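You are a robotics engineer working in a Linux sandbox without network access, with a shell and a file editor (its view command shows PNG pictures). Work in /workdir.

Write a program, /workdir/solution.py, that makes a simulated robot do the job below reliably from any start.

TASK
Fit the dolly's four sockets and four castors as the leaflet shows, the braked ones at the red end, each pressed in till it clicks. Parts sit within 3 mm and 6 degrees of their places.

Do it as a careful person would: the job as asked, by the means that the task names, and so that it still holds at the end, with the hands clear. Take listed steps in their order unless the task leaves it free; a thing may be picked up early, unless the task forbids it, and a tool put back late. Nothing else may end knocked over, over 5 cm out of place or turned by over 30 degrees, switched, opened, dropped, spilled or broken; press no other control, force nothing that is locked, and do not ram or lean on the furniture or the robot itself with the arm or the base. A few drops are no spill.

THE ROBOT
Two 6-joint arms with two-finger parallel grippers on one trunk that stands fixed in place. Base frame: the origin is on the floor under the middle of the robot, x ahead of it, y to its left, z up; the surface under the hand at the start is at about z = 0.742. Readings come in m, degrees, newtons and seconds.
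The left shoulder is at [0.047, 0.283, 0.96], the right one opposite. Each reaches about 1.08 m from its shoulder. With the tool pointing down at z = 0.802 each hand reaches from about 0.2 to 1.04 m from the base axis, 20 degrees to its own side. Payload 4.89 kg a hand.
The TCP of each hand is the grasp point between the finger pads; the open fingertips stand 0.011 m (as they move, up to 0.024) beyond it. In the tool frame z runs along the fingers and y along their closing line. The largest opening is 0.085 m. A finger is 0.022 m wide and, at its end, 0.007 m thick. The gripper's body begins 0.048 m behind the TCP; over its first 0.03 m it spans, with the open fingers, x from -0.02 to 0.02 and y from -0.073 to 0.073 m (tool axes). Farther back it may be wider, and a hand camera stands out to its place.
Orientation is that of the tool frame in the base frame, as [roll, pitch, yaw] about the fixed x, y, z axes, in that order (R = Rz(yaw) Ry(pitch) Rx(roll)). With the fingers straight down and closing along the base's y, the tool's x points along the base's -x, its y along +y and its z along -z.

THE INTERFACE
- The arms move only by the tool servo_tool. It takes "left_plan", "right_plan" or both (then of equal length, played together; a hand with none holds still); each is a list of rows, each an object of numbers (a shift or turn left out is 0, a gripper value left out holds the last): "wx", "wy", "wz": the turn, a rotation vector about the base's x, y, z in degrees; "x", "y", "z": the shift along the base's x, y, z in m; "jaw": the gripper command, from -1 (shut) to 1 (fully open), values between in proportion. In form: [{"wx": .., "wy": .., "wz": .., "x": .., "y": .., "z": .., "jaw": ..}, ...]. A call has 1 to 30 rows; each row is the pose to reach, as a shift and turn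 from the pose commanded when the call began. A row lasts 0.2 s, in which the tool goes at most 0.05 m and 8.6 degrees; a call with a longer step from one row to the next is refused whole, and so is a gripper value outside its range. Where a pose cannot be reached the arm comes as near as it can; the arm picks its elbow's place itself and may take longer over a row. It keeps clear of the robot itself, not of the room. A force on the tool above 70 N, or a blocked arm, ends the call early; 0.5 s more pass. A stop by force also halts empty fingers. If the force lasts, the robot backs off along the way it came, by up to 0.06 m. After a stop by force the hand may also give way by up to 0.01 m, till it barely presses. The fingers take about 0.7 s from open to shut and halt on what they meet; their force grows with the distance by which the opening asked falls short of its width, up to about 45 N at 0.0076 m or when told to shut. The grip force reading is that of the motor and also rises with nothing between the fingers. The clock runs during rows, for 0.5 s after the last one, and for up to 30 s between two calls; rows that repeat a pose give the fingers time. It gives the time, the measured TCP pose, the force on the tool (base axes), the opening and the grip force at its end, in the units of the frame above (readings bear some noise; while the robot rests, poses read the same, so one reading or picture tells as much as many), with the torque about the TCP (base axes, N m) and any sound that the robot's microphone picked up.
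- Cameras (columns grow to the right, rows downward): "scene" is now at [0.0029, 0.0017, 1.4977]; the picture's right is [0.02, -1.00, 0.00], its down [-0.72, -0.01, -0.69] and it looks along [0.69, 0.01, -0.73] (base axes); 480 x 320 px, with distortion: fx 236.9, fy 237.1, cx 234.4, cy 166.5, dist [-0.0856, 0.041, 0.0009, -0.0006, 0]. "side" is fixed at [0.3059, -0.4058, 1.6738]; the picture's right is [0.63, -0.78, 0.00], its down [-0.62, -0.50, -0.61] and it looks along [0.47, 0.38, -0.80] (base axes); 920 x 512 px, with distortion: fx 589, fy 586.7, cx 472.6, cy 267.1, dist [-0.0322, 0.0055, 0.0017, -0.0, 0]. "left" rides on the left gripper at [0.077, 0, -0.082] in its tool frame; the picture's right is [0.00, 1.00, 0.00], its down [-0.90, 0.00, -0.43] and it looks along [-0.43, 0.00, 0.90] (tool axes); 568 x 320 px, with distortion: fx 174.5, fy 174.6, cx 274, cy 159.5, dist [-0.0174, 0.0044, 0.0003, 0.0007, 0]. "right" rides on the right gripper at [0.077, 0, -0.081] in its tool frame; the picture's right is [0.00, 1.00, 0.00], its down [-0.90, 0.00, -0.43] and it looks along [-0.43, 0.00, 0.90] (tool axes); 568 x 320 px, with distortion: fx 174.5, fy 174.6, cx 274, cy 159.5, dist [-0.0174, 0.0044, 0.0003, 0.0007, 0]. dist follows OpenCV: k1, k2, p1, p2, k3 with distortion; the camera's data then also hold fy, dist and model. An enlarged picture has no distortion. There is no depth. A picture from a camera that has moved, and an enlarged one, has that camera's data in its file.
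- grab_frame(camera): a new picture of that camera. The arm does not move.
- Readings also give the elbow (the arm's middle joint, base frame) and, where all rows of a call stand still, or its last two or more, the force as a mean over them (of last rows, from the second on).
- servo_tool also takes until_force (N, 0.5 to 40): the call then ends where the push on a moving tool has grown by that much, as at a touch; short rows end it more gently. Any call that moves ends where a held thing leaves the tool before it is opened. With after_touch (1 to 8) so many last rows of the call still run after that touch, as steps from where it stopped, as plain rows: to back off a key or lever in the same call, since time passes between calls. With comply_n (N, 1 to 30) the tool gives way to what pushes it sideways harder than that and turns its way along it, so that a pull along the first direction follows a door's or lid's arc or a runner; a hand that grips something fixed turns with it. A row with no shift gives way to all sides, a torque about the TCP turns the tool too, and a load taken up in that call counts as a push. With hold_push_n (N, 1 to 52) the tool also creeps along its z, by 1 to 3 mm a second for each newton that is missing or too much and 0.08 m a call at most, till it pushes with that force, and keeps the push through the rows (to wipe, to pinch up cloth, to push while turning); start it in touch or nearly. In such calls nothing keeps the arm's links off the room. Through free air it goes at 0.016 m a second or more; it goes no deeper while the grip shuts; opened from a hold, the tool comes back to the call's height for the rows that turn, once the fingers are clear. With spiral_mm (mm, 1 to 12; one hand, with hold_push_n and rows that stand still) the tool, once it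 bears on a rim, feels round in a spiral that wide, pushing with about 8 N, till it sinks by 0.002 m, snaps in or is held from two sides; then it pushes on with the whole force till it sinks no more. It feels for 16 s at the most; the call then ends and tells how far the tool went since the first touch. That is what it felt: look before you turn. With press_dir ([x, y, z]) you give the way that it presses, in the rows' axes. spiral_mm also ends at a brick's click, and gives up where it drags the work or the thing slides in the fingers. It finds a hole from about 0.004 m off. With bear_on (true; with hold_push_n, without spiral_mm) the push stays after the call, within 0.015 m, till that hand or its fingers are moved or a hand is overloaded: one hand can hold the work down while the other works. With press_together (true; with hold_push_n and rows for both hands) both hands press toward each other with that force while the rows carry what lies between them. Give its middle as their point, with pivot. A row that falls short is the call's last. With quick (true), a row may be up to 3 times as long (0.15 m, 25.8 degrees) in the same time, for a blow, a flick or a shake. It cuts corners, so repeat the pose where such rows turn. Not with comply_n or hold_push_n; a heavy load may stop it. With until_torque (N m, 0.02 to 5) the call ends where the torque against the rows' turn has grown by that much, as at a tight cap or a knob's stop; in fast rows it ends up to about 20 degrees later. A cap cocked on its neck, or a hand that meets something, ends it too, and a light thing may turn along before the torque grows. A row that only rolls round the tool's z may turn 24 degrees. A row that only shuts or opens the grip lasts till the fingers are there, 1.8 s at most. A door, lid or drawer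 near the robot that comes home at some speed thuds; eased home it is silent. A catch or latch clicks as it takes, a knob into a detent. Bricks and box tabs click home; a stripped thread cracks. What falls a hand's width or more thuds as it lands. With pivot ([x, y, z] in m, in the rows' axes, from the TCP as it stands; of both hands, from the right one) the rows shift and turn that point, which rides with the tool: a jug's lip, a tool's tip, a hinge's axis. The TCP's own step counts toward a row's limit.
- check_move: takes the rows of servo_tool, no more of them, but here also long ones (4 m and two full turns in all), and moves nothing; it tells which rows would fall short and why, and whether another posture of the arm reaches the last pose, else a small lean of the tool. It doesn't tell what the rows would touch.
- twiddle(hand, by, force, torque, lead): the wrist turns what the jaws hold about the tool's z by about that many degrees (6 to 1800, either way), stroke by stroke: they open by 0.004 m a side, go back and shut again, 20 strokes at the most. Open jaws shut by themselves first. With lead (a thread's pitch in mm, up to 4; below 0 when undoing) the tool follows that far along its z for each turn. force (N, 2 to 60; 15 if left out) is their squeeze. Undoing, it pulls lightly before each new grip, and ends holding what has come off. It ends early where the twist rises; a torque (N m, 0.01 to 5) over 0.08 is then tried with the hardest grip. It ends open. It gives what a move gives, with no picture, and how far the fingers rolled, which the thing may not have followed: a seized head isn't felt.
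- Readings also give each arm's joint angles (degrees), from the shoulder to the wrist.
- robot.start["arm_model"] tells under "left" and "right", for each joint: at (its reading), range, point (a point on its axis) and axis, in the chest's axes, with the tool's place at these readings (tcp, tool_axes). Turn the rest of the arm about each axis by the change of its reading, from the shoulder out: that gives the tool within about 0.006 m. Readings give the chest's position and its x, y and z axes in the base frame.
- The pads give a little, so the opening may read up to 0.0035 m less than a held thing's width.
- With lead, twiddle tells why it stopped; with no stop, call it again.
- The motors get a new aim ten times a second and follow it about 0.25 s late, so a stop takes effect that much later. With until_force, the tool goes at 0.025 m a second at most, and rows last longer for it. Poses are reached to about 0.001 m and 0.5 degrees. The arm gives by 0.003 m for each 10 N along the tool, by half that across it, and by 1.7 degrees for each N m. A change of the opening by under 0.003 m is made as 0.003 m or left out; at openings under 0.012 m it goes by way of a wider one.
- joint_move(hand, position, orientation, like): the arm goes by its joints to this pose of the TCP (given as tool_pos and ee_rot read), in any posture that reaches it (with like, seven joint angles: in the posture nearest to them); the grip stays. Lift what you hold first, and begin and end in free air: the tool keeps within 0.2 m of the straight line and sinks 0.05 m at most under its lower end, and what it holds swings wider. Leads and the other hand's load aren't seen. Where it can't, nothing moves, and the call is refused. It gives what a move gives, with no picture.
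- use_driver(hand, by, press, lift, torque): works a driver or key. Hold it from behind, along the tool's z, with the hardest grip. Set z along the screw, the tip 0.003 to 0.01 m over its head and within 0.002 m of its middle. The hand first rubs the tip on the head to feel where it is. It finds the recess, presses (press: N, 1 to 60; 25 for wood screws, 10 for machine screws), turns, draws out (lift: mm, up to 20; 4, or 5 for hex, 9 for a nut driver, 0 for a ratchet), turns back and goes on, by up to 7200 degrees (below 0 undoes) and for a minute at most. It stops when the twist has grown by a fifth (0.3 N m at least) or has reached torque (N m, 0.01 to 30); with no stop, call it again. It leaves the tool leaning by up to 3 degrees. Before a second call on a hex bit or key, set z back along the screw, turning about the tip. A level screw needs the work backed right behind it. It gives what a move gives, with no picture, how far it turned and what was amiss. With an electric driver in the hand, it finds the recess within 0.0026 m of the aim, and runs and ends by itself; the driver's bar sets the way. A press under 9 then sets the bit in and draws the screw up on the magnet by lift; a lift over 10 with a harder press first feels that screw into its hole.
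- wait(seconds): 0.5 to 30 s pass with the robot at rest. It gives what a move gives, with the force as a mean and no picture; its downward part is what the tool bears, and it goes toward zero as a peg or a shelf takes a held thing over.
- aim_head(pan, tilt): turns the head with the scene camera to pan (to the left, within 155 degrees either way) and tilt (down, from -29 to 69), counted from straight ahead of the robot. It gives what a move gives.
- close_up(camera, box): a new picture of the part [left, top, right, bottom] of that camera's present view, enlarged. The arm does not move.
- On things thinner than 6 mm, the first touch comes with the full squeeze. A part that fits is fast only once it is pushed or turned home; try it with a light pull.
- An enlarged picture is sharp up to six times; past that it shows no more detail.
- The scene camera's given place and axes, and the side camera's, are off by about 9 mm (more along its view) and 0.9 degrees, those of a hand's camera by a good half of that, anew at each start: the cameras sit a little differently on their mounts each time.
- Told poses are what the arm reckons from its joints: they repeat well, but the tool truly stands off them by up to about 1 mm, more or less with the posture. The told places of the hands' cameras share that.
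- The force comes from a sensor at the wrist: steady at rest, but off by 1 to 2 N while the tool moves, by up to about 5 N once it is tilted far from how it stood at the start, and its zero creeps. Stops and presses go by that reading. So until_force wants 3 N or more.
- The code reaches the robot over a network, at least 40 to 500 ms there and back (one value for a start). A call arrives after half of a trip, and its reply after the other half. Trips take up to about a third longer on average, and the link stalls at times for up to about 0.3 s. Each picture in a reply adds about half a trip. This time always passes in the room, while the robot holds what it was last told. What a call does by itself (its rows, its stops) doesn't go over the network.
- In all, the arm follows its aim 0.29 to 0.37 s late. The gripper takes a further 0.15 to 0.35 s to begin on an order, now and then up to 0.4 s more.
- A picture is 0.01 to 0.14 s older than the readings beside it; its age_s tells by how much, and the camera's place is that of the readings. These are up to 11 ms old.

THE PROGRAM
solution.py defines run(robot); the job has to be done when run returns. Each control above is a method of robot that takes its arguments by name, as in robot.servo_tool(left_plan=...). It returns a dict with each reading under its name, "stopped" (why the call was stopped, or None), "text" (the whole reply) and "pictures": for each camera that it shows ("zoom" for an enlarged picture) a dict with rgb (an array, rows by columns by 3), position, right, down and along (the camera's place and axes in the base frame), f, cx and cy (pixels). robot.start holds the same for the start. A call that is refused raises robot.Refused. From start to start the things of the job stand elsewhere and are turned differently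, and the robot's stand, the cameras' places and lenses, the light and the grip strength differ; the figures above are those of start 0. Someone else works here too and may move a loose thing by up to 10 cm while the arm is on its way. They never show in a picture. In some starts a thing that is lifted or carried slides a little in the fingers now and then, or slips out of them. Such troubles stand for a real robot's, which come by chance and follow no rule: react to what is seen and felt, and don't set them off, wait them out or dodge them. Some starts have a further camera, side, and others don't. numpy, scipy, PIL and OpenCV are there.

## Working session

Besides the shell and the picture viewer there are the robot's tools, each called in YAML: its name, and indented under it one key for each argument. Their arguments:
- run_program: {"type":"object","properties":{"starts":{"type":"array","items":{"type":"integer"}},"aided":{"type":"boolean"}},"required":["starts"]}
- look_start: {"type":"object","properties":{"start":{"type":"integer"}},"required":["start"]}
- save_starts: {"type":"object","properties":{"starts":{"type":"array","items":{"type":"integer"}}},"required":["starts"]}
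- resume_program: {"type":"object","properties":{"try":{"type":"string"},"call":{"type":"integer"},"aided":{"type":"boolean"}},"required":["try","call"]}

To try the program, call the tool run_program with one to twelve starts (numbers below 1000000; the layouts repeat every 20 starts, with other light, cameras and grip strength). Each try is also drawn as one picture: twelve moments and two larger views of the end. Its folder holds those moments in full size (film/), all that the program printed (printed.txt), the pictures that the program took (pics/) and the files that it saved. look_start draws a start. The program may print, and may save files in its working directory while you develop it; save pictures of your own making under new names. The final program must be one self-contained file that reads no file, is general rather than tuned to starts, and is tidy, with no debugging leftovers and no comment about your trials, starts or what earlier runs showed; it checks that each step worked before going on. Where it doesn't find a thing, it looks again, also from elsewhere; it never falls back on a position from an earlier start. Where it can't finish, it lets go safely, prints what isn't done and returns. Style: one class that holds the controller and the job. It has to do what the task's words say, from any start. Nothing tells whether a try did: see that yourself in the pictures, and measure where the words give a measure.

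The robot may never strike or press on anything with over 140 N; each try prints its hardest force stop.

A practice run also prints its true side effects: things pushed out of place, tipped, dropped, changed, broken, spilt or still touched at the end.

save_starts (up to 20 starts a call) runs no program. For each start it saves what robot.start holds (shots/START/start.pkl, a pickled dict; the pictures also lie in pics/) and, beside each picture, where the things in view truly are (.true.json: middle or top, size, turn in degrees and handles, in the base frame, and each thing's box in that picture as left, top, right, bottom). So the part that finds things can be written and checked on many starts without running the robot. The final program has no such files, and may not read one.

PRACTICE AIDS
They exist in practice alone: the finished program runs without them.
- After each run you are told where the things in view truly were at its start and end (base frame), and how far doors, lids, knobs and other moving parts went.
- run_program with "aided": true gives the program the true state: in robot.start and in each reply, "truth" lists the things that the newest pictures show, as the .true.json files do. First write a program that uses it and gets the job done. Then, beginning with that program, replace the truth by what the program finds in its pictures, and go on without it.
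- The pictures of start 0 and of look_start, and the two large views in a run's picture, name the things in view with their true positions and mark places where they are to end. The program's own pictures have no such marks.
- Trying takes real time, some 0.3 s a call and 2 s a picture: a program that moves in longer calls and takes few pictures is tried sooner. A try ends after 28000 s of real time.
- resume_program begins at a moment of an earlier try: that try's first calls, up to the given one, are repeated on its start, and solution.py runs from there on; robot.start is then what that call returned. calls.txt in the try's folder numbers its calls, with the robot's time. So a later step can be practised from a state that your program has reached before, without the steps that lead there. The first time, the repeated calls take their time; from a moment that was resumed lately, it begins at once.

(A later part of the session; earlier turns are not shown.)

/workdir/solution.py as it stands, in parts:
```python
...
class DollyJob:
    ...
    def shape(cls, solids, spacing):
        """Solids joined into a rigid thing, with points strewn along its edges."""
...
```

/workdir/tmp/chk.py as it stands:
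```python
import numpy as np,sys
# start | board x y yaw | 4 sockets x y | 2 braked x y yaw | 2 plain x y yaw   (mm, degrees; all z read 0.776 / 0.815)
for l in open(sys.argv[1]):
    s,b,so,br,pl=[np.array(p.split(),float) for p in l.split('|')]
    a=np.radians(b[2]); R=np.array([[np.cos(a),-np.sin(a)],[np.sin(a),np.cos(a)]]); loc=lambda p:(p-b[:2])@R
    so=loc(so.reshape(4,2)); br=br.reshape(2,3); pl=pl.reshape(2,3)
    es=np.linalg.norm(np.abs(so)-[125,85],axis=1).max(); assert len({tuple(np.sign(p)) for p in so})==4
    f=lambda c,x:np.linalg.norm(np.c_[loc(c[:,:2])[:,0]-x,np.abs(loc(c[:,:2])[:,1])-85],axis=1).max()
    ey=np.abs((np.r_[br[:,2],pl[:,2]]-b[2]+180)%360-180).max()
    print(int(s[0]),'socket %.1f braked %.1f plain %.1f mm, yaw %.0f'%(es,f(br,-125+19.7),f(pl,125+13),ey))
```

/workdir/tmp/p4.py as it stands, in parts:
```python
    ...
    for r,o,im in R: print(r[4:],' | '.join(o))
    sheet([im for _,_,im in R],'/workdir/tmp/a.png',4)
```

```bash
cd /workdir && cat > tmp/e41.txt <<'E'
5002 | 585 -16 -75 | 700 -114 634 127 470 82 536 -159 | 639 108 -75 475 63 -74 | 539 -171 -75 703 -127 -75
5025 | 763 121 90 | 677 246 678 -4 847 247 848 -3 | 678 16 90 848 17 90 | 847 260 91 678 259 90
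5046 | 767 106 -26 | 692 237 841 -26 917 127 617 85 | 635 76 -26 710 228 -27 | 928 121 -26 853 -32 -26
5073 | 694 0 -90 | 779 -125 609 -125 779 125 609 125 | 609 105 -89 778 105 -90 | 779 -138 -90 609 -138 -90
5094 | 776 -97 4 | 644 -22 894 -2 907 -172 657 -191 | 677 -190 4 664 -20 5 | 907 -1 4 920 -171 4
5115 | 611 143 -179 | 735 229 487 56 737 59 485 226 | 715 229 -179 717 59 -179 | 474 56 -179 472 226 -180
5137 | 643 58 97 | 544 172 742 -56 713 192 574 -76 | 740 -36 96 572 -56 96 | 711 205 96 543 185 96
5143 | 674 44 14 | 816 -8 532 96 573 -69 775 156 | 593 -64 14 552 101 14 | 828 -5 15 787 160 14
5168 | 707 -16 -99 | 644 121 603 -126 771 -154 812 93 | 641 101 -99 808 73 -99 | 769 -167 -100 601 -139 -99
5199 | 747 93 -21 | 833 -32 662 217 600 59 895 126 | 681 210 -21 619 52 -22 | 907 121 -21 845 -37 -21
E
python3 tmp/chk.py tmp/e41.txt; cmp solution.py tmp/solution_039.py && cmp solution.py runs/041_start5199/solution.py && echo "same as tested"
cat runs/0{39,40,41}_*/printed.txt | sed 's/\.Setback/.\nSetback/g' | sed -E 's/\(stopped in row [0-9]+ \([a-z]+ hand\): /(/; s/(left|right) hand/hand/' | sort | uniq -c
grep -n -E "open\(|pickle|truth|\.load\(|imwrite|TODO|debug|start[0-9]|trial" solution.py; grep -c "^class " solution.py; grep -n "print(" solution.py; grep -n "#" solution.py | grep -v -- "-----"
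python3 - <<'E'
import cv2,numpy as np,glob
ims=[]
for r in sorted(glob.glob('runs/039_*')+glob.glob('runs/040_*')+glob.glob('runs/041_*')):
    im=cv2.imread(sorted(glob.glob(r+'/film/*.png'))[-1]); h,w=im.shape[:2]
    im=cv2.resize(im[int(.22*h):int(.78*h),int(.22*w):int(.78*w)],(300,200),interpolation=cv2.INTER_CUBIC); cv2.putText(im,r.split('start')[1],(3,14),0,.5,(0,255,255)); ims.append(im)
ims+=[0*ims[0]]*(24-len(ims))
cv2.imwrite('tmp/a.png',np.vstack([np.hstack(ims[i:i+6]) for i in range(0,24,6)]))
E
```

```text
5002 socket 0.9 braked 1.0 plain 0.5 mm, yaw 1
5025 socket 1.4 braked 1.3 plain 1.4 mm, yaw 1
5046 socket 1.4 braked 0.7 plain 1.3 mm, yaw 1
5073 socket 0.0 braked 1.0 plain 0.0 mm, yaw 1
5094 socket 1.7 braked 1.1 plain 1.7 mm, yaw 1
5115 socket 1.3 braked 1.1 plain 0.6 mm, yaw 1
5137 socket 1.0 braked 1.0 plain 1.2 mm, yaw 1
5143 socket 0.8 braked 0.7 plain 0.5 mm, yaw 1
5168 socket 1.9 braked 1.8 plain 1.4 mm, yaw 1
5199 socket 1.8 braked 1.8 plain 2.0 mm, yaw 1
same as tested
      1 Setback: a plain part is no longer where it was.
      1 Setback: a socket part is no longer where it was.
      3 Setback: the fingers did not close on the part as they should.
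      4 Setback: the fingers met something on the way to a part.
      3 Setback: the hand did not arrive (the held thing left the tool; the commanded pose is now the measured one).
      1 Setback: the part does not show in the fingers as it should.
     10 Setback: the part has slipped out of the fingers.
874:        heights, load = self.obstacles(hand, 0 if self.surveyed else self.TABLE + self.TALLEST), self.load(hand)
1
1524:                print(f"Setback: {setback}.")
1533:            print(f"Not done: the {kind} part at hole {hole + 1} is not fitted.")
14:    # The robot: joint limits that keep an arm off the trunk, and how far cameras and arms may be off.
26:    # The table, its map, and the hues (log red and blue over green) of table, wood, neutral and red things.
36:    # The kit: holes in the board's frame (the first two at its red end), and the parts that go into them.
46:    # The handling: heights for letting go, offsets for finding a hole, and (margin, spare opening, cost) of grasps.
```

View /workdir/tmp/a.png

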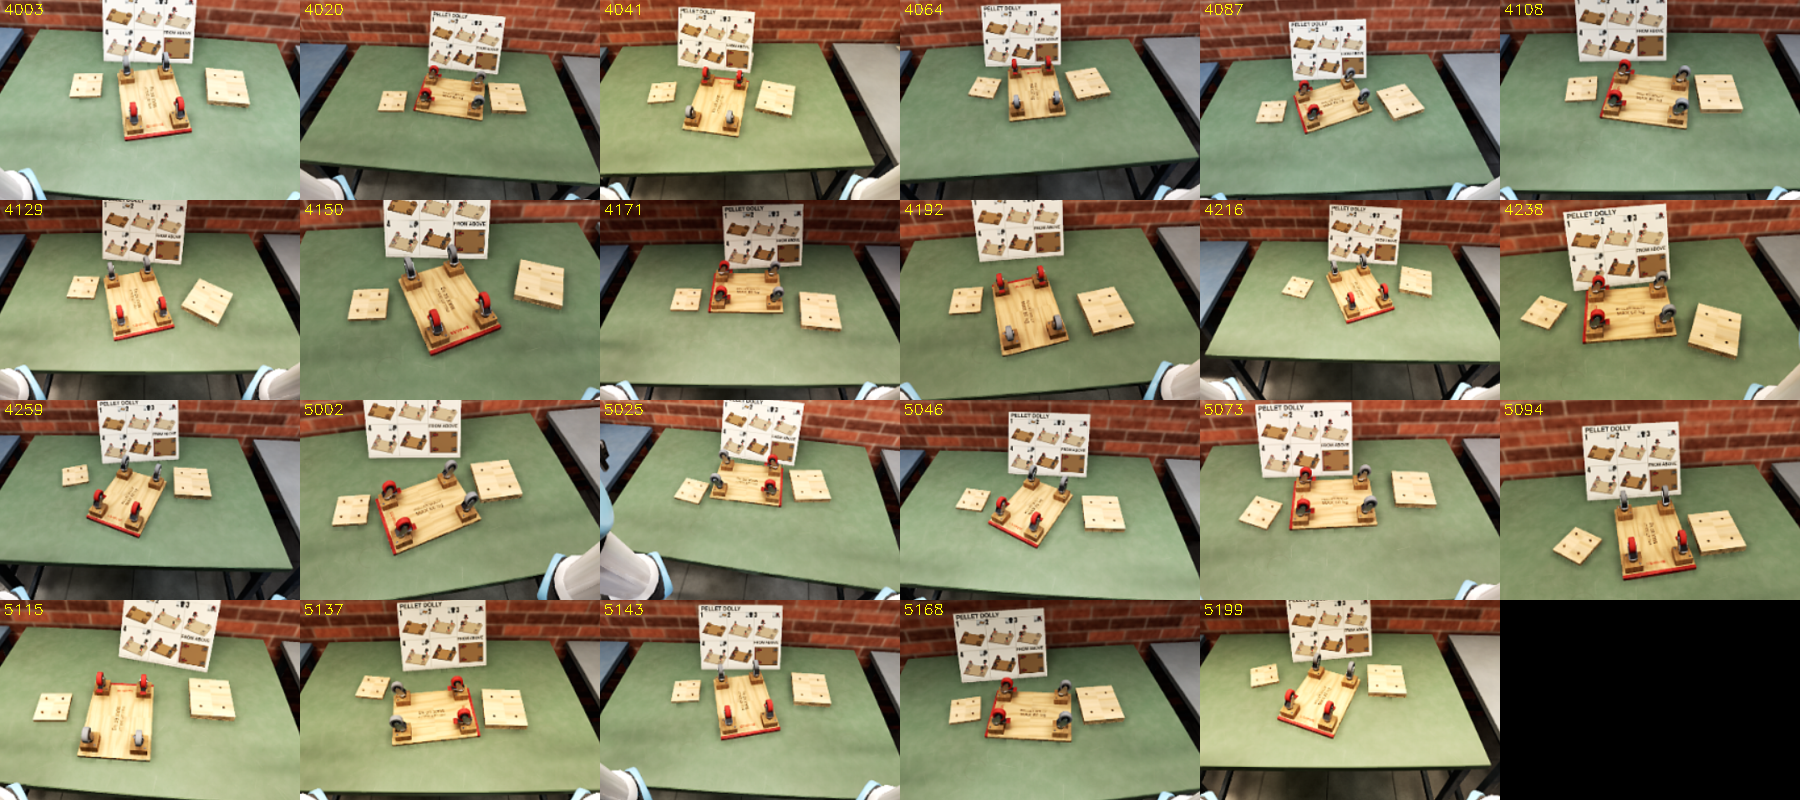

